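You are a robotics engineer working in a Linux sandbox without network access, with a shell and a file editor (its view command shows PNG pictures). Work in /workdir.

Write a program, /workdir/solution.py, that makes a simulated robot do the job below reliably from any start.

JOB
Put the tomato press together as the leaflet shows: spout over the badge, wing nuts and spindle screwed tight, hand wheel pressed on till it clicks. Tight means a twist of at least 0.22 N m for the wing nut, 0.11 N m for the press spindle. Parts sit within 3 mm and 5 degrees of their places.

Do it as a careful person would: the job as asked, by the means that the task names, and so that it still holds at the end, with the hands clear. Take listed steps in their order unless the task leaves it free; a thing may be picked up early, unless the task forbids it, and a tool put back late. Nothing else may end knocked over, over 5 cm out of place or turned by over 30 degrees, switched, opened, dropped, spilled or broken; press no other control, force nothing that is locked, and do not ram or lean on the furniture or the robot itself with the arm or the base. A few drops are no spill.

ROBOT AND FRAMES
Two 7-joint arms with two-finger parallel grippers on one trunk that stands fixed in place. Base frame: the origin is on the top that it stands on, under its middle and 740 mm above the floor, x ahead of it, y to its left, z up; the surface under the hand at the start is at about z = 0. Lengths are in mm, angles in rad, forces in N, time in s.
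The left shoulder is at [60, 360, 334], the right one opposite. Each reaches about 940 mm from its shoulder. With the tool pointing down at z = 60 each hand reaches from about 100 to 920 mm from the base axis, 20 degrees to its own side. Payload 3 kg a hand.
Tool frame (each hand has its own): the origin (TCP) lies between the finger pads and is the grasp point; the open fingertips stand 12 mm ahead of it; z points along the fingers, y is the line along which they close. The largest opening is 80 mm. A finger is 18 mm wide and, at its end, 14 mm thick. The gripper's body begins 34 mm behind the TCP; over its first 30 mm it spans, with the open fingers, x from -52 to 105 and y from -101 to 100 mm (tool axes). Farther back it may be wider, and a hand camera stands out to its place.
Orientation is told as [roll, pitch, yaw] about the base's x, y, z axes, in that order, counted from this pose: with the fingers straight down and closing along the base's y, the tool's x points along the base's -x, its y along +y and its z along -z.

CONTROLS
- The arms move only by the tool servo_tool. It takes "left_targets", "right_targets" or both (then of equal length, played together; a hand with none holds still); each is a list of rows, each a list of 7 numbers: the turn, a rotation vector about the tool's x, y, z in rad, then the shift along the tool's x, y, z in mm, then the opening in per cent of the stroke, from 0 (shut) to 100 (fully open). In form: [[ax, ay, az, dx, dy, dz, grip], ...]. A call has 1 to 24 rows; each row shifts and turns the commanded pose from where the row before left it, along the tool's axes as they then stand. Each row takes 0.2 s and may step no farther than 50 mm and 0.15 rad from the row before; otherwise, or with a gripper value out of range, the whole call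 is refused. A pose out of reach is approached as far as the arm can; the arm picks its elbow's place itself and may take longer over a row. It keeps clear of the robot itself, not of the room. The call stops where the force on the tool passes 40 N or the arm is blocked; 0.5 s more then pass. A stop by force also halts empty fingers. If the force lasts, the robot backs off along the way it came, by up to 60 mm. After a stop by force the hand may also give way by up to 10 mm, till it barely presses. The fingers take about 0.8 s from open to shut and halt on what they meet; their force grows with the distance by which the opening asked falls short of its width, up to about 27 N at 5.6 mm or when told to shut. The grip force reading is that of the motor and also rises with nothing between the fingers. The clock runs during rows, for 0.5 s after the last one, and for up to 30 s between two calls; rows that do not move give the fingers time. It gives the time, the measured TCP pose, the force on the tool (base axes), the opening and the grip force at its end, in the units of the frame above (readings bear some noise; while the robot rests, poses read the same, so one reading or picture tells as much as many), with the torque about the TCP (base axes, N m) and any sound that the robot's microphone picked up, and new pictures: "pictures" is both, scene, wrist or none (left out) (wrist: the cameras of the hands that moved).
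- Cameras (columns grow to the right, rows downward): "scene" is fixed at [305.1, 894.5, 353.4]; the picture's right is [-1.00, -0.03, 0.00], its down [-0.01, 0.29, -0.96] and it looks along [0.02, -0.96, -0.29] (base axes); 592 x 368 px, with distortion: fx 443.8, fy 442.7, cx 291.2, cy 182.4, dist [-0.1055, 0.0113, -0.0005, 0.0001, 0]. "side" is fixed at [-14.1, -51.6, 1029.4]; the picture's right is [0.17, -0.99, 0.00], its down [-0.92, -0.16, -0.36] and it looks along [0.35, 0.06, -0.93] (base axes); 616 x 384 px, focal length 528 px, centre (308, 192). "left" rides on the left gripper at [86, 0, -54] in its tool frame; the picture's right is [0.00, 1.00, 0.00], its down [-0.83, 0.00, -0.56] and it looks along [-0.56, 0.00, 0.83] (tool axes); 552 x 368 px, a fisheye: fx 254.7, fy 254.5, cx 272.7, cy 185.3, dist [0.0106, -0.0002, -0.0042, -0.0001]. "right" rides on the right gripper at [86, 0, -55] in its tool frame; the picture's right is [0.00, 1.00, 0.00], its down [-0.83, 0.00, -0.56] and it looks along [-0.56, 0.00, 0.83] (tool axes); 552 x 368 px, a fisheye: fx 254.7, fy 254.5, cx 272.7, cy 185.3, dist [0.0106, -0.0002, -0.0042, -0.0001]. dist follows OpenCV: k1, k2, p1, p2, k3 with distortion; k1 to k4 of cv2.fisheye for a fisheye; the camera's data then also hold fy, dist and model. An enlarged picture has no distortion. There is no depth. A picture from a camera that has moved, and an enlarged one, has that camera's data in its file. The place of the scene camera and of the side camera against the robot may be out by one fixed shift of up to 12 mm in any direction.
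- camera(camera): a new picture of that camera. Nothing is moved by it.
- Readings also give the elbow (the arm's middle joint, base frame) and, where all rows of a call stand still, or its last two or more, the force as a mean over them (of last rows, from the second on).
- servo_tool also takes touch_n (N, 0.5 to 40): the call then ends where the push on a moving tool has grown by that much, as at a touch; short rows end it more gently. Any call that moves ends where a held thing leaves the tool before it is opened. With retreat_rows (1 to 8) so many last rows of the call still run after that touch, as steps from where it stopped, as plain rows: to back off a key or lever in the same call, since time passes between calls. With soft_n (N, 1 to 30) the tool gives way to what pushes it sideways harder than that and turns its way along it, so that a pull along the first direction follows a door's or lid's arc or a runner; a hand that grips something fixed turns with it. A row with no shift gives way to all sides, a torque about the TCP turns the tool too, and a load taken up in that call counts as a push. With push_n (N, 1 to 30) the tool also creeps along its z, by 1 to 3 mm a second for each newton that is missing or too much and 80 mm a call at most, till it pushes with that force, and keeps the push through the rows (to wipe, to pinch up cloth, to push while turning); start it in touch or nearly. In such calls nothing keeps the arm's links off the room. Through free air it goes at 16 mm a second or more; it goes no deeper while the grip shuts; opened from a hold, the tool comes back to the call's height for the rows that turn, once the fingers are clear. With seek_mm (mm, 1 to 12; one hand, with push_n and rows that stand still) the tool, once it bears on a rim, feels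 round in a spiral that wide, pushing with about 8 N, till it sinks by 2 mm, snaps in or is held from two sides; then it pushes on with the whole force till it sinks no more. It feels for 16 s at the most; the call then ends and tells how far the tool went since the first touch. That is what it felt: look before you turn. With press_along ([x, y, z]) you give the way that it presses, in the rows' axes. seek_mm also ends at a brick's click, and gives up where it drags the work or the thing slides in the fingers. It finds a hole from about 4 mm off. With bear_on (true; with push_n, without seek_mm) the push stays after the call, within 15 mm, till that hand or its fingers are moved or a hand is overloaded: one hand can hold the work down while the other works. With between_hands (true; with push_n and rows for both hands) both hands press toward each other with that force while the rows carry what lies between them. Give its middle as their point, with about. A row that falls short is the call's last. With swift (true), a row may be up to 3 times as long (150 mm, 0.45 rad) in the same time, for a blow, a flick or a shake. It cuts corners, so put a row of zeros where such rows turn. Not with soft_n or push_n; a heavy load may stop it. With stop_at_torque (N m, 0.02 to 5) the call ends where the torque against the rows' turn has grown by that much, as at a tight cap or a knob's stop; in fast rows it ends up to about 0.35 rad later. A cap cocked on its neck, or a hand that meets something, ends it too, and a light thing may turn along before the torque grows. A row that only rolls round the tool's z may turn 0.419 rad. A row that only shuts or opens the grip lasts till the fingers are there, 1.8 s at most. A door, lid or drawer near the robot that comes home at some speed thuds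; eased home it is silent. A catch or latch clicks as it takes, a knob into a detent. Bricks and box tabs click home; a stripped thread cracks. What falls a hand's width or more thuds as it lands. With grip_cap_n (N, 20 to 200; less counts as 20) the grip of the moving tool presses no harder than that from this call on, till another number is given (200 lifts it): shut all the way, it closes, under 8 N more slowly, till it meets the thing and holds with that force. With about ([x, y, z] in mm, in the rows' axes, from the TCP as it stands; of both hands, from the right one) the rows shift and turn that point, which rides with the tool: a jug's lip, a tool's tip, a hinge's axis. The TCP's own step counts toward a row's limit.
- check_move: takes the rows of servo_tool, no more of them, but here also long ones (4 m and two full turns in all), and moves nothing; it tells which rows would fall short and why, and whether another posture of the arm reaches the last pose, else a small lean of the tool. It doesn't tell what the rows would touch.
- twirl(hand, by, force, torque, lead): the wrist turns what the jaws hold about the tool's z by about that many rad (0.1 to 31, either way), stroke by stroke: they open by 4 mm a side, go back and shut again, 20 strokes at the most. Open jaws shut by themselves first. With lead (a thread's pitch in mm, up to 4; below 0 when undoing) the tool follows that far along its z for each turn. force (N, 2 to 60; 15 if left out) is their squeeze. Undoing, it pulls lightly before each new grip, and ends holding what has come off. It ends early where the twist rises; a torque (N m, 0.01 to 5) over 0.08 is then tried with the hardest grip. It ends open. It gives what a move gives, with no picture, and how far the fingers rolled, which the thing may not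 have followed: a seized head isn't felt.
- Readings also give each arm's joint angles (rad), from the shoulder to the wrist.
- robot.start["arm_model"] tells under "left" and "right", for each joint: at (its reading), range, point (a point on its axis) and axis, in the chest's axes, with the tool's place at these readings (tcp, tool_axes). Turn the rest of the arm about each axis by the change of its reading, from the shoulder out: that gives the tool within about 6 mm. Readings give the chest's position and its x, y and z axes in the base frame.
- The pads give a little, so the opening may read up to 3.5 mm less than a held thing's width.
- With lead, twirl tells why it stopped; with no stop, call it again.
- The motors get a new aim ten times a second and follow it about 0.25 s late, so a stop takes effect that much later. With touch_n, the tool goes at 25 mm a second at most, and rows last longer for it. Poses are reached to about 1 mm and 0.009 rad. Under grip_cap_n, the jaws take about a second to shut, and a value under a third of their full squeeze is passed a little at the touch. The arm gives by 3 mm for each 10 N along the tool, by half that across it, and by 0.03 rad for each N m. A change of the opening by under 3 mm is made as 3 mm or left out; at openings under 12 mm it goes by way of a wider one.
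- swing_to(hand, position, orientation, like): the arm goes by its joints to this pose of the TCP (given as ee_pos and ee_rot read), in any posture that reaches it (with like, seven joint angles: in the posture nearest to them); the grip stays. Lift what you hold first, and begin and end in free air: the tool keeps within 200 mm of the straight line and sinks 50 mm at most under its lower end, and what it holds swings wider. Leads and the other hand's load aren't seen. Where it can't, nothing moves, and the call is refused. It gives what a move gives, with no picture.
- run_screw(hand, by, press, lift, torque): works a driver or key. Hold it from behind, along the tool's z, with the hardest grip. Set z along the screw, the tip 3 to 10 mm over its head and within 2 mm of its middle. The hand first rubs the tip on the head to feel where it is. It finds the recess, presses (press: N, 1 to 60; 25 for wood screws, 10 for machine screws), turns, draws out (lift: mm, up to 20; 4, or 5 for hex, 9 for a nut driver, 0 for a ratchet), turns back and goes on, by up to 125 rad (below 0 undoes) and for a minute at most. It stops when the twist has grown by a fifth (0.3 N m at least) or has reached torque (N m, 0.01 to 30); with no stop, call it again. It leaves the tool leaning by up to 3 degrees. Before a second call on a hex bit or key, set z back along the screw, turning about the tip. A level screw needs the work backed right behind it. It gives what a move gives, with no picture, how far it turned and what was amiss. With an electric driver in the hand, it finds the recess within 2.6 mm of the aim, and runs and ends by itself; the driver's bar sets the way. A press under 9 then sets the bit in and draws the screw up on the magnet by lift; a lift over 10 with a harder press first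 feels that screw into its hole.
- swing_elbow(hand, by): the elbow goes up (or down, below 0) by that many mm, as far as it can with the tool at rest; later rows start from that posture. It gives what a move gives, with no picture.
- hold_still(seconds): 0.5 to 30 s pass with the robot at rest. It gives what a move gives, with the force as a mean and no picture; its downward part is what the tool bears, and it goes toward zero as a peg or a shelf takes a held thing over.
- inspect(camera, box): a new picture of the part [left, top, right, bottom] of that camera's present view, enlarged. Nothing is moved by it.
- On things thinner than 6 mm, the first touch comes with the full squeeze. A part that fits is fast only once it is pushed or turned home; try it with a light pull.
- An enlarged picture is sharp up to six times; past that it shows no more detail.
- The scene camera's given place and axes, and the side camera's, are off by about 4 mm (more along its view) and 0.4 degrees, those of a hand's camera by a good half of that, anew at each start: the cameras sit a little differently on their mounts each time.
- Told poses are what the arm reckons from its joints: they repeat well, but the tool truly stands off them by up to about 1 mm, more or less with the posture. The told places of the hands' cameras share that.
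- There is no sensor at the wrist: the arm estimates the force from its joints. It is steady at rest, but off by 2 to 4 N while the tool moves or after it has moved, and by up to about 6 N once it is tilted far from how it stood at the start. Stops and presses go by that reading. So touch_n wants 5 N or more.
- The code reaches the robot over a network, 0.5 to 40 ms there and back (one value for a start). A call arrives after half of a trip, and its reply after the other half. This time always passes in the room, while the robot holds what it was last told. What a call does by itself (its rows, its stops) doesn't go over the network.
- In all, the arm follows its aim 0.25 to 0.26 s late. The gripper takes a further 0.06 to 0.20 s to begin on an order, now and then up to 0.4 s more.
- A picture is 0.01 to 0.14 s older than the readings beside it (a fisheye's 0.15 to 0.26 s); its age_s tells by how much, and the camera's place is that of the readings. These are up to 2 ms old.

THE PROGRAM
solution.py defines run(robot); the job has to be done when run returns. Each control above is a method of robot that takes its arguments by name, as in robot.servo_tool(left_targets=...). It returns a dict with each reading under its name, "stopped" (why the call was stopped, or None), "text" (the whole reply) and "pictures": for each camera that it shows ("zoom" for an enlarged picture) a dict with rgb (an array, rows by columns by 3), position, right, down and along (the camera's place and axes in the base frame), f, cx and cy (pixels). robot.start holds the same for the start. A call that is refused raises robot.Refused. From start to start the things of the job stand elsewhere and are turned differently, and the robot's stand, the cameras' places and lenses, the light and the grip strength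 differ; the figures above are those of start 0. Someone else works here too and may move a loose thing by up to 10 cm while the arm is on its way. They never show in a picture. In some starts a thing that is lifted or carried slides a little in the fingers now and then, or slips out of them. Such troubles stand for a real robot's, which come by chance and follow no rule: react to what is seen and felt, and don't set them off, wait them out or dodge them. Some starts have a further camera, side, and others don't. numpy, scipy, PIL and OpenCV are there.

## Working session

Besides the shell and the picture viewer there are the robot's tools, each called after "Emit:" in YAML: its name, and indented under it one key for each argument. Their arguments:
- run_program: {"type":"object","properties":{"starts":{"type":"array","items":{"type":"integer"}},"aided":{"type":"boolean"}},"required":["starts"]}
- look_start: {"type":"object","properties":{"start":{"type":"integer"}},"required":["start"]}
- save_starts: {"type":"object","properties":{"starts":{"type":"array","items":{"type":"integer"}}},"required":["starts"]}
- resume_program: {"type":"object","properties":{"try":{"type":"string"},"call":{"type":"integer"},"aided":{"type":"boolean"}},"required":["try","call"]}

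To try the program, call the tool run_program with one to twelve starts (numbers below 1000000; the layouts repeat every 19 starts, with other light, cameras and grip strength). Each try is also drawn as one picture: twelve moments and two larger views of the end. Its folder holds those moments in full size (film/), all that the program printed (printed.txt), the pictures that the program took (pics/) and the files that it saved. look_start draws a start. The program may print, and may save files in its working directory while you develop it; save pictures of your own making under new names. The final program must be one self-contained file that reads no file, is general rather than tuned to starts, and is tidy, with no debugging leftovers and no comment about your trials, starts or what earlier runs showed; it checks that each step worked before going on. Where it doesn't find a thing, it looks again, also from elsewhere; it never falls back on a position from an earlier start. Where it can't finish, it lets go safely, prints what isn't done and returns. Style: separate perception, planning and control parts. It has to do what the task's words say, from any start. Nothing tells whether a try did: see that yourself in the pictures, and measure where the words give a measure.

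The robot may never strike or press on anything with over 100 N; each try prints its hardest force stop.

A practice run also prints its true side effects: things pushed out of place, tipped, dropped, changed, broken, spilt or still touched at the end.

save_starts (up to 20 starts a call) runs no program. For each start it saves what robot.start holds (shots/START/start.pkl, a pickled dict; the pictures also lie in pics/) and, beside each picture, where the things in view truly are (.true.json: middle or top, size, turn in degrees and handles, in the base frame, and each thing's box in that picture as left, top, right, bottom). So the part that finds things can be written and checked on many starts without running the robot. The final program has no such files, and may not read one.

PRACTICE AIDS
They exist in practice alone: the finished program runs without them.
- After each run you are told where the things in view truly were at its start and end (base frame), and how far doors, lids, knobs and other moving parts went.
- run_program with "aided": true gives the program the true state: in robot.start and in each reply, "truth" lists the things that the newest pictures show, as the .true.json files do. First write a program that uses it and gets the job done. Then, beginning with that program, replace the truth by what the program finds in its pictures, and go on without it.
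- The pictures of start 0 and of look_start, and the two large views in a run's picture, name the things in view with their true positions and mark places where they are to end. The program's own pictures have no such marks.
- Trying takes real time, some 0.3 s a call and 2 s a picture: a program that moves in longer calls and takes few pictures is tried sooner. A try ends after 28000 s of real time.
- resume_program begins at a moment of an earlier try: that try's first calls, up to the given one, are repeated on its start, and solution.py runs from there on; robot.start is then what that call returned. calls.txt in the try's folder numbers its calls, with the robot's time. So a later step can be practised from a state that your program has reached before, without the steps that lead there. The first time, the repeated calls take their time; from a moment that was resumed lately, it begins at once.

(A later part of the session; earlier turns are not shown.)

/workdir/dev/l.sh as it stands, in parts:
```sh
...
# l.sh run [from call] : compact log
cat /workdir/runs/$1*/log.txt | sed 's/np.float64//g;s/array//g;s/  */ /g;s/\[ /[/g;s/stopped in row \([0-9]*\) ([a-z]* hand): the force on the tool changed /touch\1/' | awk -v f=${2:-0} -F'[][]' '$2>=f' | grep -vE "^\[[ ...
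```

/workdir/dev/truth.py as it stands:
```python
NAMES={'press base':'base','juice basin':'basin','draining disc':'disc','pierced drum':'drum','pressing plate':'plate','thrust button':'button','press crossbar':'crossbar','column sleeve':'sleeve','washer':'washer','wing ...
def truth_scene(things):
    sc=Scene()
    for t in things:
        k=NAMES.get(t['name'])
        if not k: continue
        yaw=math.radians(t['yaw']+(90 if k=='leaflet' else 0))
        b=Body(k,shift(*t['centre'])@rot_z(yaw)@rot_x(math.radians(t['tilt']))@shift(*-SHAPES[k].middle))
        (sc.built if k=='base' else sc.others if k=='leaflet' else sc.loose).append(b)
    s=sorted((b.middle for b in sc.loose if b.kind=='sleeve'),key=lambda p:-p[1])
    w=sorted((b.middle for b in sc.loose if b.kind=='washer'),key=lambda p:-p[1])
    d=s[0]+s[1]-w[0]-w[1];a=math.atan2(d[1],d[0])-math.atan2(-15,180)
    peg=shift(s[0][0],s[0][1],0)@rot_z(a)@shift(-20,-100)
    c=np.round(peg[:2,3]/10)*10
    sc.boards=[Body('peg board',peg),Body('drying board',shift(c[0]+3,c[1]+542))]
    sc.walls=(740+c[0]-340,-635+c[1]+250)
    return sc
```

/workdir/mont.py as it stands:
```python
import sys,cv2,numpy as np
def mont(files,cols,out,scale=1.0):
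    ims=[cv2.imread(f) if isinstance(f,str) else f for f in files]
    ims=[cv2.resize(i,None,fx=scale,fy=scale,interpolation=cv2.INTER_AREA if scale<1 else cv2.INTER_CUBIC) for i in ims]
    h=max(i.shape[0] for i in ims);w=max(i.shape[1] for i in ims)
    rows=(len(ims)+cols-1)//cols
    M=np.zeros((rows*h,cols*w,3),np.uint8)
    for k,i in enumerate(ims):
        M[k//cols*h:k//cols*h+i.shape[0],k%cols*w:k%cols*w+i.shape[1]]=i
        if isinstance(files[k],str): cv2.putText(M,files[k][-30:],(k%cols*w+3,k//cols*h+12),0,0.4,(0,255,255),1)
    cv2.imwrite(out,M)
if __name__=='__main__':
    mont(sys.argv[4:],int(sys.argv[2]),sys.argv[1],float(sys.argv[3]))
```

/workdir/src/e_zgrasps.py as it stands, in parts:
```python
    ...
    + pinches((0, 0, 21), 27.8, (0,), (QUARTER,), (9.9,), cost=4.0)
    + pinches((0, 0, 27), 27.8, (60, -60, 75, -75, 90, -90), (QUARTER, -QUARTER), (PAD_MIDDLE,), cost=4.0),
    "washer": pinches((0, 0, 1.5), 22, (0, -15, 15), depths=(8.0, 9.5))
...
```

```bash
cd /workdir && sed -i 's/pinches((0, 0, 27), 27.8, (60, -60, 75, -75, 90, -90), (QUARTER, -QUARTER), (PAD_MIDDLE,), cost=4.0)/pinches((0, 0, 28.5), 27.8, (90, -90), (QUARTER, -QUARTER), (PAD_MIDDLE,), cost=4.0)/' src/e_zgrasps.py; (CAP=50 timeout 200 python3 dev/mc.py 600 200 nut,washer,button,spindle,sleeve,wheel > /tmp/m2.txt 2>&1 &) ; sed -n '/^class Search/,$p' src/e_bsearch.py
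```

```text
class Search:
    """Looks for one kind of thing in a set of pictures."""

    def __init__(self, kind, views, scene, area=TABLE_AREA, carried=(), without=()):
        """carried: shapes, and their poses, that stand on the thing; without: bodies of the scene to leave out of account."""
        self.kind, self.shape, self.views, self.scene, self.area = kind, SHAPES[kind], views, scene, area
        self.tolerance = float(np.clip(self.shape.reach / 11, 1.5, 12.0))
        self.known = scene.bodies(without)
        self.blockers, self.carried, self.maps = scene.blockers(without), carried, {}
        self.least_colour, self.absent = 0.2, scene.absent

    def places(self):
        """The places that are worth trying."""
        places = grid_over(self.area, 1.4 * self.tolerance)
        if self.kind in GRASPS:
            places = self.scene.resting_places(places)
        for body in self.scene.others:
            places = places[~body.covers(places)]
        return likely_places(self.kind, self.views, places)

    def tiles(self):
        """The same in groups that are seen from much the same direction."""
        places = self.places()
        tiles = np.unique(places // max(120.0, 2 * self.shape.reach), axis=0, return_inverse=True)[1].ravel()
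        return [places[tiles == k] for k in np.unique(tiles)]

    def trials(self, tilt, tile):
        """The poses with this tilt, each with the places to which it is to be shifted."""
        return [(pose, tile) for pose in lying_poses(self.kind, tilt)]

    def rough_poses(self, tilt, count, near=()):
        """The likeliest poses with this tilt, anywhere or near the given points."""
        found = []
        for tile in self.tiles:
            if len(near):
                tile = tile[np.linalg.norm(tile[:, None, :2] - np.array(near)[:, :2], axis=-1).min(1) < 25]
            seeing = [view for view in self.views if view.shows(tile).sum() > 0.05 * len(tile)]
            for view in set(seeing) - set(self.maps):
                self.maps[view] = view.edge_maps(self.tolerance / view.pixel_size(tile[0]))
            for pose, places in self.trials(tilt, tile) if seeing else ():
                scores = np.divide(*sum(np.array(outline_scores(self.kind, pose, places, v, *self.maps[v])) for v in seeing))
                found += [(scores[k], moved(pose, places[k])) for k in peaks_of(scores, places, self.shape.reach)]
        kept = []
        for _, pose in sorted(found, key=lambda item: -item[0]):
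            rivals = [p for p in kept if np.linalg.norm(apply(p - pose, self.shape.middle)) < self.shape.reach]
            if len(kept) < count and len(rivals) < 2 and all(np.abs(p - pose)[:3, :3].max() > 0.6 for p in rivals):
                kept.append(pose)
        return kept

    def surroundings(self, pose):
        middle = apply(pose, self.shape.middle)
        return ([view for view in self.views if view.shows(middle, -0.6 * self.shape.reach / view.pixel_size(middle))],
                [b for b in self.blockers if np.linalg.norm(apply(b[1], b[0].middle) - middle) < 250]
                + [(shape, pose @ seat) for shape, seat in self.carried])

    def refined(self, pose, widest=None, level=None):
        """The best match near this pose. A thing that starts out level stays so."""
        views, others = self.surroundings(pose)
        level = abs(pose[2, 2]) > 0.99999 if level is None else level
        doubt = (1e-4, 1e-4, 0.3, 20, 20, 1.5) if level else (0.25, 0.25, 0.3, 6, 6, 3)
        spreads = [s for s in (8.0, 4.0, 2.0) if s < (widest or 1.4 * self.tolerance)] + [1.0, 0.5]
        body = Body(self.kind, fit_pose(self.shape, pose, views, spreads, doubt, others))
        edges, normals = confirmed_edges(self.shape, body.pose, views, others)
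        colour = min(1.0, self.least_colour + tint_share(LOOKS[self.kind].tint, self.shape, body.pose, views, others) / 0.8)
        likeness = colour * min(edges.sum() / (len(edges) + 8), 1.5 * weakest_support(edges, normals))
        likeness *= 0.8 ** sum(other.kind == self.kind and overlap(body, other) for other in self.absent)
        points = body.surface(6.0)
        if self.kind in GRASPS:
            sunk = (np.minimum(self.scene.ground(points, 4.0), BASE_TOP) - points[:, 2]).max()
            likeness *= 1 - 0.06 * np.clip(sunk - 5, 0, 8)
        body.sure = likeness > SURE
        clearance = abs((points[:, 2] - self.scene.ground(points)).min())
        merit = likeness + 0.1 * math.log(1 + len(edges) / max(len(views), 1)) + 0.04 * level
        return Match(body, likeness, merit - (0 if level else 0.025 * np.clip(clearance - 1.5, 0, 4)))

    def polished(self, match, turn_doubt=math.pi):
        """The match, or a better one right beside it."""
        body = match.body
        if LOOKS[self.kind].mark:
            match = self.refined(turned_by_mark(body, *self.surroundings(body.pose), turn_doubt), 1.5)
        starts = [moved(match.body.pose, 3 * np.array([math.cos(a), math.sin(a), 0])) for a in circle_of(4)]
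        if self.kind == "nut":
            starts += [match.body.pose @ rot_z(roll) for roll in (-NUT_ROLL, NUT_ROLL)]
        matches = [match] + [self.refined(pose, 1.5) for pose in starts]
        if self.kind in GRASPS:
            matches.append(self.refined(match.body.pose, 2.5, level=False))
        return max(matches, key=lambda m: m.merit)

    def distinct(self, matches):
        kept = []
        for match in sorted(matches, key=lambda m: -m.merit):
            if not any(overlap(match.body, other) for other in self.known + [m.body for m in kept]):
                kept.append(match)
        return kept

    def best(self, count, hints=()):
        """Up to so many bodies. If the hints are borne out, no other pose is tried."""
        matches = [self.refined(pose) for pose in hints]
        if sum(m.body.sure for m in self.distinct(matches)[:count]) == count:
            return [m.body for m in self.distinct(matches)[:count]]
        for tilt in LOOKS[self.kind].tilts:
            sure = [m.body.middle for m in self.distinct(matches) if m.body.sure]
            poses = self.rough_poses(tilt, 2 * count + 1) if len(sure) < count else self.rough_poses(tilt, 2 * count, sure)
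            matches += [self.refined(pose) for pose in poses]
        matches = self.distinct(matches)
        matches[:count] = [self.polished(m) for m in matches[:count]]
        note(self.kind, [(round(m.likeness, 2), m.body.middle.round(), round(math.degrees(tilt_of(m.body.pose)))) for m in matches[:count + 1]])
        return [m.body for m in matches[:count] if m.likeness > PLAUSIBLE]

    def mark_shows(self, match):
        mark, pose = LOOKS[self.kind].mark, match.body.pose
        return not mark or edge_support(mark, pose, self.views, [(self.shape, pose), *self.blockers], 0.7) > 0.5

    def close_up(self, pose):
        """The best match in close views of a thing that should lie at this pose. Colour counts for
        little here, as polished parts mirror what is around them."""
        self.least_colour, self.absent = 0.7, []
        match = self.polished(max((self.refined(pose, widest) for widest in (1.5, 5.0)), key=lambda m: m.merit), 0.25)
        if match.likeness < 0.7 or not self.mark_shows(match):
            poses = [pose for tilt in LOOKS[self.kind].tilts for pose in self.rough_poses(tilt, 3)]
            match = self.polished(max([match] + [self.refined(pose) for pose in poses], key=lambda m: m.merit))
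        return match if self.mark_shows(match) else match._replace(likeness=0.0)


class FallenSearch(Search):
    """Looks for a part that has come to rest on or against other things, at any slant."""

    def reliefs(self):
        """What it may have fallen onto: everything, or only what is lower than the crossbar."""
        low = [body for body in self.known if body.pose[2, 3] < 120]
        return [HeightMap(self.known)] + [HeightMap(low)] * (len(low) < len(self.known))

    def places(self):
        places = grid_over(self.area, 1.4 * self.tolerance)
        highest = self.reliefs[0].height(places, round(self.shape.reach))
        lowest = self.reliefs[-1].height(places, 0)
        levels = [places[(highest > 0) & (lowest - 8 < z) & (z < highest + self.shape.reach)] + z * UP
                  for z in np.arange(0, 170, 4 * self.tolerance)]
        places = np.concatenate([likely_places(self.kind, self.views, level) for level in levels if len(level)] + [places[:0]])
        return places[np.unique(places[:, :2], axis=0, return_index=True)[1]]

    def trials(self, tilt, tile):
        spins = (0,) if LOOKS[self.kind].round or tilt % 180 == 0 else (0, 45, 90, 135)
        outline = self.shape.middle + 0.9 * (self.shape.surface(min(round(self.shape.reach / 4), 9)) - self.shape.middle)
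        for pose in (pose for spin in spins for pose in lying_poses(self.kind, tilt, spin)):
            points = apply(pose, outline).astype(np.float32)
            under, places = tile.astype(np.float32)[:, None] + points, []
            for relief in self.reliefs:
                heights = relief.height(under, 0)
                uneven = relief.height(under[:, ::3], 6).max(1) > heights.min(1) + 2.5
                places.append(np.c_[tile[:, :2], np.maximum((heights - points[:, 2]).max(1), heights.min(1))][uneven])
            places = np.unique(np.concatenate(places), axis=0)
            if len(places):
                yield pose, places

    def hints(self):
        """The likeliest poses."""
        return [pose for tilt in range(0, 91 if self.kind in TWO_ENDED else 181, 15) for pose in self.rough_poses(tilt, 4)]


def overlap(body, other):
    """Whether two bodies claim the same place."""
    apart = np.linalg.norm(body.middle - other.middle)
    if "board" in body.kind:
        return other.shape.reach > 160 and other.covers(body.surface(12.0)).mean() > 0.1
    if body.kind == other.kind:
        return apart < 0.8 * np.sort(body.shape.high - body.shape.low)[1]
    return "board" not in other.kind and apart < body.shape.reach + other.shape.reach and \
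        other.shape.contains(apply(inverse(other.pose), body.surface(6.0)), 1.0).mean() > 0.15


def fit_press(scene, views, others=()):
    """Fit the press as it is built so far to close views, first as a whole and then group by group.
    Returns whether they confirm it."""
    whole, pose, doubt = joined(pieces_of(scene.built)), scene.built[0].pose, (1e-4, 1e-4, 0.02, 3, 3, 1e-3)
    fits = [best_fit(whole, pose, views, doubt, others)]
    for x, y in ((0, 0), (4, 0), (-4, 0), (0, 4), (0, -4)) if fits[0][1] < SURE else ():
        fits.append(best_fit(whole, pose @ shift(x, y), views, (*doubt[:5], 1.5), others, widest=1.5))
    found, support = max(fits, key=lambda fit: fit[1] - 0.015 * distance_between(fit[0], pose))
    if support < 0.4 + 0.015 * distance_between(found, pose):
        note("press NOT CONFIRMED", (found - pose)[:3, 3], support)
        return False
    move_group(scene.built, placed(found, [*found[:2, 3], pose[2, 3]]))
    for group in scene.groups() if scene.built[1:] else ():
        around = [(body.shape, body.pose) for body in scene.built if body not in group] + list(others)
        doubt = (1e-4, 1e-4, 0.005, 1, 1, 1e-3)
        move_group(group, best_fit(joined(pieces_of(group)), group[0].pose, views, doubt, around, widest=1.5)[0])
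    note("press", scene.built[0].pose[:3, 3], yaw_of(scene.built[0].pose), "moved", scene.built[0].pose[:2, 3] - pose[:2, 3], support, *[(inverse(scene.built[0].pose) @ g[0].pose)[:2, 3].round(1).tolist() for g in scene.groups()[1:]])
    return True


def table_edge(views, axis, distances, span):
    """Where the wood ends along a base axis: that of the distances at which it gives way to grey."""
    steps = []
    for view in views:
        points = np.zeros((len(distances), len(span), 3))
        points[..., axis], points[..., 1 - axis] = distances[:, None], span
        grey = np.where(view.shows(points), look_up(view.chroma, view.project(points))[..., 0], np.nan)
        steps.append(grey[:-6] - grey[6:])
    steps = np.concatenate(steps, 1)
    seen = np.isfinite(steps).sum(1)
    drop = np.clip(np.nan_to_num(steps), -0.2, 0.2).sum(1) / (seen + 20)
    note("edge", axis, distances[3 + np.argmax(drop)], drop.max())
    return distances[3 + np.argmax(drop)] if drop.max() > 0.03 else None


def usual_poses(kind, scene):
    """Where parts of this kind are kept when they are on their pegs."""
    pegs = {"sleeve": (SLEEVE_PEGS, BOARD_TOP), "washer": (WASHER_PEGS, WASHER_PEG_TOP)}
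    frames, height = pegs.get(kind, ((), 0))
    return [moved(peg, height * UP) for peg in scene.pegs(frames)]


def read_walls(scene, views):
    front = table_edge(views, 0, np.arange(620, 1000, 2.0), np.arange(-500, 600, 10.0))
    side = table_edge(views, 1, np.arange(-470, -900, -2.0), np.arange(100, 680, 10.0))
    scene.walls = (front - 3 if front else scene.walls[0], side + 3 if side else scene.walls[1])


def missing_kinds(scene, kinds, sure):
    """Those of the kinds of which fewer parts are known than the steps to come need."""
    needed, known = [fit.kind for fit in scene.steps_left()], [body.kind for body in scene.loose if body.sure or not sure]
    return {kind for kind in kinds if known.count(kind) < needed.count(kind)}


def read_table(scene, views, wide_views, held=None, fallen=(), spots=()):
    """Bring the scene up to date from pictures of the whole table. Returns whether they show the press.
    Parts of the fallen kinds may lie at any slant around the given spots."""
    before, scene.loose = [body for body in scene.loose if body is not held], []
    present = [body.kind for body in scene.built + [held] if body]
    if not scene.others:
        scene.others = Search("leaflet", views + wide_views, scene).best(1)
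    boards, scene.boards = scene.boards, []
    for kind in ("drying board", "peg board"):
        known = [board for board in boards if board.kind == kind]
        scene.boards += Search(kind, views, scene).best(1, [board.pose for board in known]) or known
    press, scene.built = scene.built, []
    found = Search("base", views, scene, carried=pieces_of(press)[1:]).best(1, [base.pose for base in press[:1]])
    if press:
        for base in found:
            base.pose = base.pose @ rot_z(math.pi * (base.pose[:2, 0] @ press[0].pose[:2, 0] < 0))
    else:
        found = [base for base in found if badge_contrast(base.pose, views) > 0.6]
    for body in scene.boards + found:
        body.pose = moved(body.pose, -body.pose[2, 3] * UP)
    scene.built = press or found
    if found:
        move_group(scene.built, found[0].pose)
    for kind in LOOKS:
        count = sum(fit.kind == kind for fit in LEAFLET_STEPS) - present.count(kind)
        if kind in GRASPS and count:
            hints = [body.pose for body in before if body.kind == kind] + usual_poses(kind, scene)
            for spot in spots if kind in fallen else ():
                area = np.clip(spot[:2] + np.array([[-180], [180]]), *TABLE_AREA)
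                hints += FallenSearch(kind, views, scene, area).hints()
            scene.loose += Search(kind, views, scene).best(count, hints)
    for body in scene.loose:
        scene.set_down(body)
    scene.loose += [held] if held else []
    return bool(found)
```

```bash
cd /workdir && grep -n -i "sleeve" runs/042_start89/log.txt | sed 's/np.float64//g;s/array//g;s/  */ /g' | grep -v "survey" | cut -c1-190 | tail -22; ls runs/042_start89/ | grep -E "^sv|sleeve" | tr '\n' ' '; echo; ls runs/041_start58 | grep -E "^sv|sleeve" | tr '\n' ' '; sed -n 1,40p dev/log.py | cut -c1-220; cat /tmp/m1.txt /tmp/m2.txt | grep -v " ok .* [0-9]s "; cat /tmp/m1.txt /tmp/m2.txt | wc -l
```

```text
940:[2906] sleeve [((0.6), ([ 627.00, -231.00, 280.00]), 62), ((0.55), ([ 523.00, -194.00, 212.00]), 86), ((0.53), ([ 519.00, -192.00, 170.00]), 39)]
943:[2906] ===== sleeve right [ 522.88 -194.41 211.87] 50.000 20 2.960 [225.32 47.17 18.00] 0.000 32.000 32.000 0.000
944:[2918] examine sleeve [ 514.14 -192.16 197.67] 1.496 moved [ -8.73 2.24 -14.20] 0.239
945:[2918] TROUBLE the sleeve is not where it was
946:[2948] sleeve [((0.45), ([ 523.00, -195.00, 212.00]), 86), ((0.18), ([254.00, 28.00, 77.00]), 0), ((0.13), ([354.00, 517.00, 56.00]), 0)]
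949:[3033] DUMP {'washer', 'sleeve'} [([303.83, 21.49, 0.00]), ([ 522.88, -194.41, 0.00]), ([ 275.18, -265.18, 0.00])]
950:[3033] sleeve [((0.25), ([474.00, 117.00, 68.00]), 0), ((0.35), ([ 530.00, -189.00, 162.00]), 23), ((0.13), ([354.00, 517.00, 56.00]), 0)]
953:[3063] sleeve [((0.36), ([ 636.00, -417.00, 56.00]), 0), ((0.29), ([477.00, -3.00, 80.00]), 0), ((0.24), ([474.00, 116.00, 68.00]), 0)]
957:[3094] sleeve [((0.25), ([475.00, 116.00, 59.00]), 0), ((0.19), ([ 477.00, -165.00, 93.00]), 0), ((0.19), ([264.00, 147.00, 50.00]), 53)]
961:[3094] TROUBLE no sleeve is at hand
962:[3124] sleeve [((0.19), ([321.00, 494.00, 57.00]), 0), ((0.21), ([489.00, 131.00, 54.00]), 0), ((0.16), ([255.00, 17.00, 78.00]), 0)]
965:[3197] DUMP {'washer', 'sleeve'} [([303.86, 21.52, 0.00]), ([ 368.41, -432.20, 0.00]), ([ 276.03, -265.28, 0.00])]
966:[3197] sleeve [((0.35), ([480.00, 71.00, 75.00]), 0), ((0.28), ([480.00, 13.00, 82.00]), 0), ((0.19), ([321.00, 494.00, 56.00]), 0)]
971:[3227] sleeve [((0.34), ([ 641.00, -426.00, 55.00]), 0), ((0.28), ([478.00, 19.00, 95.00]), 0), ((0.28), ([ 596.00, -340.00, 55.00]), 0)]
975:[3258] sleeve [((0.23), ([481.00, 107.00, 75.00]), 0), ((0.33), ([211.00, 146.00, 7.00]), 90), ((0.2), ([478.00, 4.00, 79.00]), 0)]
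979:[3258] TROUBLE no sleeve is at hand
980:[3288] sleeve [((0.18), ([321.00, 494.00, 57.00]), 0), ((0.18), ([256.00, 25.00, 78.00]), 0), ((0.17), ([ 117.00, -398.00, 55.00]), 0)]
983:[3361] DUMP {'washer', 'sleeve'} [([303.78, 21.48, 0.00]), ([ 275.29, -265.24, 0.00]), ([ 368.21, -431.74, 0.00])]
984:[3361] sleeve [((0.25), ([ 276.00, -266.00, 63.00]), 0), ((0.28), ([484.00, 15.00, 81.00]), 0), ((0.17), ([321.00, 494.00, 56.00]), 0)]
988:[3391] sleeve [((0.35), ([ 641.00, -425.00, 55.00]), 0), ((0.73), ([ 480.00, -297.00, 8.00]), 90), ((0.24), ([474.00, 116.00, 68.00]), 0)]
992:[3422] sleeve [((0.32), ([ 594.00, -339.00, 57.00]), 0), ((0.23), ([481.00, 107.00, 74.00]), 0), ((0.19), ([264.00, 147.00, 49.00]), 54)]
996:[3422] TROUBLE no sleeve is at hand
d048_418_sleeve.pkl d050_425_sleeve.pkl d053_437_sleeve.pkl d054_457_sleeve.pkl d056_469_sleeve.pkl d058_476_sleeve.pkl d061_488_sleeve.pkl d062_510_sleeve.pkl d103_1032_sleeve.pkl d105_1040_sleeve.pkl d106_1044_sleeve.pkl d107_1048_sleeve.pkl d108_1051_sleeve.pkl d109_1071_sleeve.pkl d111_1078_sleeve.pkl d112_1083_sleeve.pkl d113_1089_sleeve.pkl d114_1094_sleeve.pkl d143_1398_sleeve.pkl d167_1732_sleeve.pkl d173_1924_sleeve.pkl d175_2280_sleeve.pkl d177_2800_sleeve.pkl d179_2918_sleeve.pkl state_0406_sleeve.pkl state_0457_sleeve.pkl sv_1269.pkl sv_1661.pkl sv_1880.pkl sv_2041.pkl sv_2207.pkl sv_2397.pkl sv_2562.pkl sv_2729.pkl sv_2906.pkl sv_3033.pkl sv_3197.pkl sv_3361.pkl sv_712.pkl sv_824.pkl sv_928.pkl svs_1269.pkl svs_1661.pkl svs_1880.pkl svs_2041.pkl svs_2207.pkl svs_2397.pkl svs_2562.pkl svs_2729.pkl svs_2906.pkl svs_3033.pkl svs_3197.pkl svs_3361.pkl svs_712.pkl svs_824.pkl svs_928.pkl 
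d045_374_sleeve.pkl d047_381_sleeve.pkl d048_426_sleeve.pkl d050_469_sleeve.pkl d052_477_sleeve.pkl d055_489_sleeve.pkl d058_501_sleeve.pkl d059_520_sleeve.pkl d061_532_sleeve.pkl d063_574_sleeve.pkl d065_617_sleeve.pkl d067_628_sleeve.pkl d069_670_sleeve.pkl d071_713_sleeve.pkl d073_726_sleeve.pkl d075_769_sleeve.pkl d077_813_sleeve.pkl d079_854_sleeve.pkl d081_869_sleeve.pkl d083_911_sleeve.pkl d085_954_sleeve.pkl d087_966_sleeve.pkl d089_1008_sleeve.pkl d091_1051_sleeve.pkl state_0359_sleeve.pkl state_0520_sleeve.pkl 

import pickle as _pk, time as _tm, os as _os
np.set_printoptions(suppress=True,linewidth=220,precision=2,floatmode='fixed')
_L=dict(f=None,n=0,calls=0,t=0,robot=None)
def note(*a):
    if _L['f'] is None: _L['f']=open('log.txt','w')
    print('[%d]'%_L['calls'],*[('%.3f'%x if isinstance(x,float) else x) for x in a],file=_L['f'],flush=True)
def show(views,items,others=()):
    names={id(v):k for k,v in SHAPES.items()};names[id(FINGER)]='finger';nm=lambda L:[(names[id(s)],p) for s,p in L]
    _pk.dump(([(int(v.rgb.sum()),v.pose,v.focal,v.centre,nm(v.blockers),v.wood) for v in views],nm(items),nm(others)),open('d%03d_%d_%s.pkl'%(_L['n']+1,_L['calls'],names[id(items[0][0])]),'wb'))
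    for v in views:
        im=v.rgb[:,:,::-1].astype(np.float32);g=200/max(np.percentile(im,97),1)
        im=np.clip(255*(im*g/255)**0.75,0,255).astype(np.uint8).copy()
        for sh,pose in items:
            p,t=visible_edges(sh,pose,v,others)
            for u in v.project(apply(pose,p)): cv2.circle(im,(int(round(u[0]*16)),int(round(u[1]*16))),14,(0,255,0),-1,cv2.LINE_AA,4)
        _L['n']+=1;cv2.imwrite('s%03d_%d.jpg'%(_L['n'],_L['calls']),im)
class Counted:
    def __init__(s,r,first=0): s.r=r;s.start=r.start;s.Refused=r.Refused;_L['calls']=first;s.last=r.start
    def fill(s):
        s.start=dict(s.start);s.start['pictures']={k:s.r.camera(camera=k)['pictures'][k] for k in SIDES};_L['calls']+=2;return s
    def __getattr__(s,k):
        f=getattr(s.r,k)
        def g(**kw):
            _L['calls']+=1
            r=f(**kw)
            if 'left_ee_pos' in r: s.last=r
            st=[l for l in r.get('text','').split('\n') if l.startswith('stops so far') or 'sound' in l.lower() or 'heard' in l.lower()]
            if st and st!=_L.get('st'): note('  REPLY',st)
            if st: _L['st']=st
            for t in r.get('truth',[]):
                key=(t['name'],*t['centre'],t['yaw'] if t['name'].split()[-1] in('base','basin','nut','crossbar','spindle') else 0,t.get('tilt'))
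                if key not in _L.setdefault('seen',set()):
                    if _L['calls']>60: note('    TRUTH',*key)
                    _L['seen'].add(key)
            if _L.get('g') is None: _L['g']=open('moves.txt','w')
            side=kw.get('hand') or kw.get('camera') or ('left' if 'left_targets' in kw else 'right' if 'right_targets' in kw else None)
            if side in SIDES and k!='inspect' and side+'_ee_pos' in r: print(_L['calls'],k[:5],side[0],len(kw.get(side+'_targets',())),*[np.array(r[side+'_'+x]) for x in ('ee_pos','ee_rot','joint angles','ft_force')],r[s
            return r
600 L5 OPEN sleeve [374 -10  10] 90 [112 -36] 5s
4
```

```bash
cd /workdir && cat /tmp/m1.txt /tmp/m2.txt; ls runs/041_start58/s0[6-7]*.jpg | head -8; python3 mont.py /tmp/f.png 4 0.7 $(ls runs/041_start58/s0[6]*.jpg | head -8); grep -i "TRUTH column sleeve\|sleeve" runs/041_start58/log.txt | grep -v survey | sed 's/np.float64//g;s/array//g;s/  */ /g' | cut -c1-200 | sed -n 5,30p
```

```text
417 L3 ok wheel [ 351 -281   21] 179 [-190  297] 7s whee:l150 whee:r15 whee:l0
418 L10 SLOW sleeve [426  68  10] 90 [ 26 108] 58s NUDGE NUDGE NUDGE NUDGE
419 L14 ok wheel [293 -59  18] 167 [  79 -128] 3s whee:r138 whee:l0
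420 L11 ok nut [ 247 -123   16] 89 [-242  -33] 2s nut:r60 nut:l0
421 L2 ok sleeve [217 129  10] 90 [-15 142] 1s slee:r75
600 L5 OPEN sleeve [374 -10  10] 90 [112 -36] 5s
601 L5 ok spindle [ 340 -128   20] 89 [ 116 -158] 2s spin:l40 spin:l0
602 L3 ok sleeve [387   8  10] 90 [-150    9] 1s slee:l75
runs/041_start58/s060_520.jpg
runs/041_start58/s061_532.jpg
runs/041_start58/s062_532.jpg
runs/041_start58/s063_574.jpg
runs/041_start58/s064_574.jpg
runs/041_start58/s065_617.jpg
runs/041_start58/s066_617.jpg
runs/041_start58/s067_628.jpg
[379] TRUTH column sleeve 359.000 -100.000 128.000 0 0
[380] TRUTH column sleeve 360.000 -100.000 128.000 0 0
[381] grip sleeve 19.300 [-0.06 0.25 -0.24] [0.00 0.01 0.00] 0.699
[382] TRUTH column sleeve 360.000 -100.000 237.000 0 0
[383] TRUTH column sleeve 322.000 -5.000 33.000 0 63
[383] TROUBLE the sleeve slipped out of the fingers
[413] sleeve [((0.75), ([ 361.00, -153.00, 63.00]), 0), ((0.42), ([ 525.00, -125.00, 55.00]), 0), ((0.41), ([ 441.00, -209.00, 19.00]), 107)]
[413] ===== sleeve right [ 525.45 -124.76 55.00] 0.256 20 1.245 [163.48 78.51 18.00] 0.000 32.000 32.000 0.000
[426] examine sleeve [ 532.67 -130.92 58.46] 0.000 moved [ 7.22 -6.17 3.46] 0.179
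[426] TROUBLE the sleeve is not where it was
[456] sleeve [((0.75), ([ 361.00, -153.00, 63.00]), 0), ((0.4), ([ 441.00, -209.00, 20.00]), 107), ((0.17), ([325.00, 13.00, 73.00]), 0)]
[456] ===== sleeve right [ 361.41 -152.86 63.00] 0.256 20 1.742 [163.47 78.61 18.00] 0.000 32.000 32.000 0.000
[469] examine sleeve [ 360.66 -153.64 63.00] 0.000 moved [-0.75 -0.78 -0.00] 0.794
[473] TRUTH column sleeve 361.000 -154.000 63.000 0 0
[474] TRUTH column sleeve 361.000 -154.000 75.000 0 0
[475] TRUTH column sleeve 360.000 -155.000 129.000 0 0
[477] grip sleeve 18.200 [ 0.03 -0.79 0.94] [-0.01 -0.00 0.00] 0.777
[478] TRUTH column sleeve 361.000 -155.000 238.000 0 0
[479] TRUTH column sleeve 164.000 78.000 229.000 0 0
[480] TRUTH column sleeve 234.000 118.000 228.000 0 0
[481] TRUTH column sleeve 234.000 118.000 229.000 0 0
[483] TRUTH column sleeve 164.000 78.000 230.000 0 0
[484] TRUTH column sleeve 208.000 79.000 300.000 0 0
[485] TRUTH column sleeve 209.000 79.000 299.000 0 0
[487] TRUTH column sleeve 163.000 79.000 230.000 0 0
[489] grip sleeve 18.200 [0.17 0.89 4.13] [ 0.00 -0.00 -0.00] 0.806
```

View /tmp/f.png

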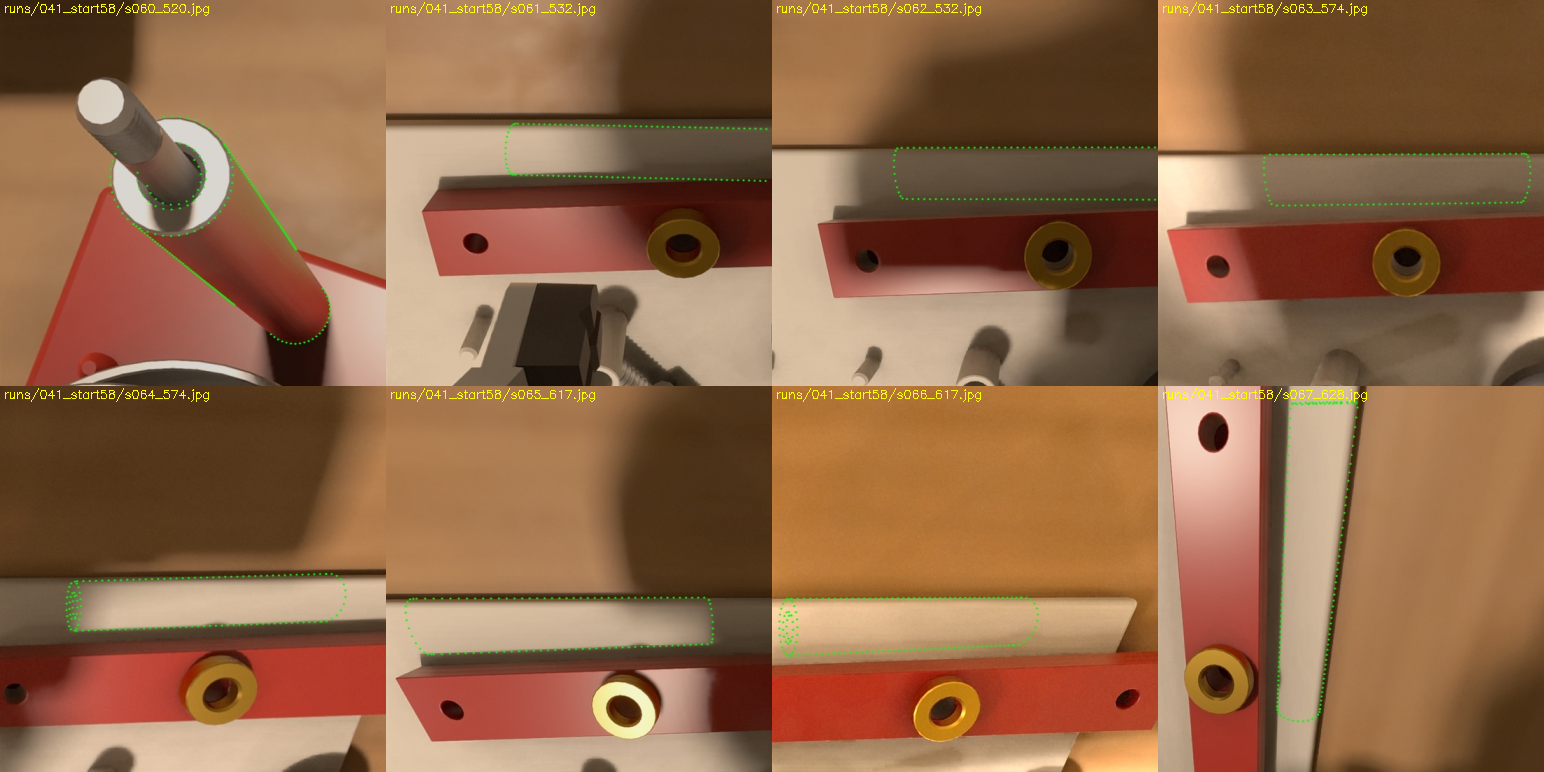

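```bash
cd /workdir && cat dev/sv.py | cut -c1-250; sed -n 1,110p src/e_bsearch.py | sed -n '/^def likely_places/,/^class Search/p'; grep -n "^def \|^class " src/d_vision.py src/e_bsearch.py | head -40; grep "sleeve" runs/042_start89/log.txt | grep -v "survey\|TRUTH" | sed 's/np.float64//g;s/array//g;s/  */ /g' | cut -c1-170 | sed -n 14,40p
```

```text
exec(open('/workdir/dev/vis.py').read());exec(open('/workdir/dev/truth.py').read())
def note(*a): pass
def survey_of(n):
    V,T=pickle.load(open(glob.glob(f'/workdir/runs/*_start{n}/survey.pkl')[-1],'rb'));out=[]
    for v in V:
        w=View(v[0],v[1],v[2],v[3],[(FINGER,v[4]),(FINGER,v[5])]);w.side,w.room=v[6:];out.append(w)
    return out,T
STARTS=[int(f.split('start')[1].split('/')[0]) for f in sorted(glob.glob('/workdir/runs/*/survey.pkl'))]
def likely_places(kind, views, places):
    """Those of the places around which the pictures have the colour of this kind of thing."""
    size = np.sort(SHAPES[kind].high - SHAPES[kind].low)
    around = [(0, 0, 0)] + [(math.cos(a), math.sin(a), 0) for a in circle_of(6)]
    points = places[:, None] + (0.3 if size[1] > 80 else 0.2) * size[1] * np.array(around) + min(size[0] / 2, 12) * UP
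    total, count = np.zeros(len(places)), np.zeros(len(places))
    for view in views:
        shown = view.shows(points[:, 0], 8)
        total[shown] += view.tint(LOOKS[kind].tint, points[shown]).mean(1)
        count[shown] += 1
src/d_vision.py:7:def camera_pose(picture):
src/d_vision.py:14:def look_up(image, pixels):
src/d_vision.py:22:class View:
src/d_vision.py:82:def directed_strength(tensor, c, s):
src/d_vision.py:89:def hidden_by(shape, pose, points, eye):
src/d_vision.py:107:def visible_edges(shape, pose, view, others=()):
src/d_vision.py:120:def match_edges(view, points, tangents, spread):
src/d_vision.py:138:def edge_equations(view, pose, edges, spread, pivot):
src/d_vision.py:149:def discount_size(matrix, vector, sight, doubt):
src/d_vision.py:157:def nudged(pose, twist, pivot):
src/d_vision.py:165:def fit_pose(shape, pose, views, spreads=(3.0, 1.5, 0.7, 0.35), doubt=FREE, others=(), about=None):
src/d_vision.py:188:def confirmed_edges(shape, pose, views, others=(), tolerance=0.5):
src/d_vision.py:199:def edge_support(shape, pose, views, others=(), tolerance=0.5):
src/d_vision.py:205:def weakest_support(values, normals):
src/d_vision.py:214:def best_fit(shape, pose, views, doubt, others=(), about=None, widest=3.0):
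src/d_vision.py:225:def held_pose(shape, taken, last, view, downs):
src/d_vision.py:251:def pad_edges(gap, side):
src/d_vision.py:257:def true_mount(shots):
src/e_bsearch.py:7:class Look(NamedTuple):
src/e_bsearch.py:38:def grid_over(area, step):
src/e_bsearch.py:43:def wood_chroma(views):
src/e_bsearch.py:50:def facing_points(shape, pose, view, others):
src/e_bsearch.py:60:def tint_share(tint, shape, pose, views, others=()):
src/e_bsearch.py:65:def badge_contrast(pose, views):
src/e_bsearch.py:79:def turned_by_mark(body, views, others, farthest):
src/e_bsearch.py:93:def lying_poses(kind, tilt, spin=0):
src/e_bsearch.py:101:def likely_places(kind, views, places):
src/e_bsearch.py:115:def outline_from(kind, direction, distance):
src/e_bsearch.py:125:def outline_scores(kind, pose, places, view, maps, scale):
src/e_bsearch.py:142:def peaks_of(scores, places, apart):
src/e_bsearch.py:148:class Match(NamedTuple):
src/e_bsearch.py:154:class Search:
src/e_bsearch.py:279:class FallenSearch(Search):
src/e_bsearch.py:316:def overlap(body, other):
src/e_bsearch.py:327:def fit_press(scene, views, others=()):
src/e_bsearch.py:347:def table_edge(views, axis, distances, span):
src/e_bsearch.py:362:def usual_poses(kind, scene):
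src/e_bsearch.py:369:def read_walls(scene, views):
src/e_bsearch.py:375:def missing_kinds(scene, kinds, sure):
src/e_bsearch.py:381:def read_table(scene, views, wide_views, held=None, fallen=(), spots=()):
[1016] ===== sleeve left [380.15 -7.19 72.99] 0.256 20 1.399 [ 350.18 -159.12 8.00] 0.000 32.000 32.000 0.000
[1032] examine sleeve [382.26 -7.38 72.56] 0.000 moved [ 2.11 -0.19 -0.43] 0.751
[1040] grip sleeve 19.400 [-0.02 0.78 -0.02] [0.00 0.00 0.00] 0.708
[1044] grip sleeve 19.400 [-3.89 0.08 2.31] [ 0.00 -0.06 0.00] 0.697
[1044] ===== sleeve left held 3.131 20.400 0.309 [ 350.17 -159.27 8.00] 0.000 20.400 32.400 0.000
[1048] grip sleeve 19.100 [-0.03 0.22 0.29] [ 0.00 0.00 -0.00] 0.702
[1048] ===== sleeve left held 0.546 20.100 0.313 [ 350.17 -159.27 8.00] 0.000 20.100 32.100 0.000
[1051] grip sleeve 19.100 [-0.01 0.72 -0.89] [ 0.00 -0.00 0.00] 0.608
[1059] RESCUE washer sleeve 1 0
[1059] RESCUE washer sleeve 1 1
[1059] ===== sleeve left [227.46 48.52 73.00] 0.256 20 1.840 [485.19 200.83 0.00] 0.000 32.000 32.000 0.000
[1071] examine sleeve [226.01 45.98 73.18] 0.000 moved [-1.45 -2.54 0.17] 0.744
[1078] grip sleeve 18.300 [-0.07 -0.04 -0.01] [0.00 0.01 0.00] 0.703
[1083] grip sleeve 18.300 [-4.51 0.14 2.67] [-0.00 -0.02 0.00] 0.721
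[1083] ===== sleeve left held 1.053 19.300 0.038 [484.99 200.60 0.00] 0.000 19.300 31.300 0.000
[1089] grip sleeve 18.300 [-0.05 0.53 0.07] [ 0.00 0.01 -0.00] 0.702
[1089] ===== sleeve left held 0.466 19.300 0.019 [484.99 200.60 0.00] 0.000 19.300 31.300 0.000
[1094] grip sleeve 18.300 [-0.05 0.34 -0.12] [ 0.00 0.01 -0.00] 0.714
[1105] RESCUE washer sleeve 1 0
[1212] sleeve [((0.7), ([ 349.00, -160.00, 62.00]), 0), ((0.37), ([484.00, 200.00, 55.00]), 0), ((0.33), ([ 559.00, -306.00, 53.00]), 0)]
[1269] sleeve [((0.68), ([ 350.00, -159.00, 62.00]), 0), ((0.33), ([483.00, 200.00, 55.00]), 0), ((0.12), ([353.00, 517.00, 55.00]), 0)]
[1398] examine sleeve [ 349.60 -160.43 63.25] 0.000 moved [ 0.09 -1.00 0.25] 0.823
[1633] sleeve [((0.71), ([ 352.00, -159.00, 62.00]), 0), ((0.18), ([321.00, 494.00, 57.00]), 0), ((0.21), ([ 90.00, -416.00, 55.00]), 0)]
[1661] DUMP {'sleeve'} [([303.91, 21.50, 0.00])]
[1661] sleeve [((0.65), ([ 352.00, -159.00, 62.00]), 0), ((0.33), ([471.00, 73.00, 77.00]), 0), ((0.3), ([474.00, 15.00, 70.00]), 0)]
[1692] sleeve [((0.69), ([ 352.00, -159.00, 62.00]), 0), ((0.31), ([ 468.00, -151.00, 71.00]), 0), ((0.34), ([ 337.00, -151.00, 64.00]), 17)]
[1721] sleeve [((0.68), ([ 352.00, -159.00, 62.00]), 0), ((0.29), ([473.00, 70.00, 76.00]), 0), ((0.32), ([ 596.00, -335.00, 55.00]), 0)]
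```

```bash
cd /workdir && pgrep -fa mc.py; wc -l src/*.py
```

```text
   256 src/a_geometry.py
   135 src/b_parts.py
   165 src/c_robot.py
   276 src/d_vision.py
   162 src/e_ascene.py
   415 src/e_bsearch.py
   302 src/e_planning.py
   497 src/e_zgrasps.py
   221 src/f_control.py
   496 src/g_skills.py
   293 src/h_task.py
  3218 total
```

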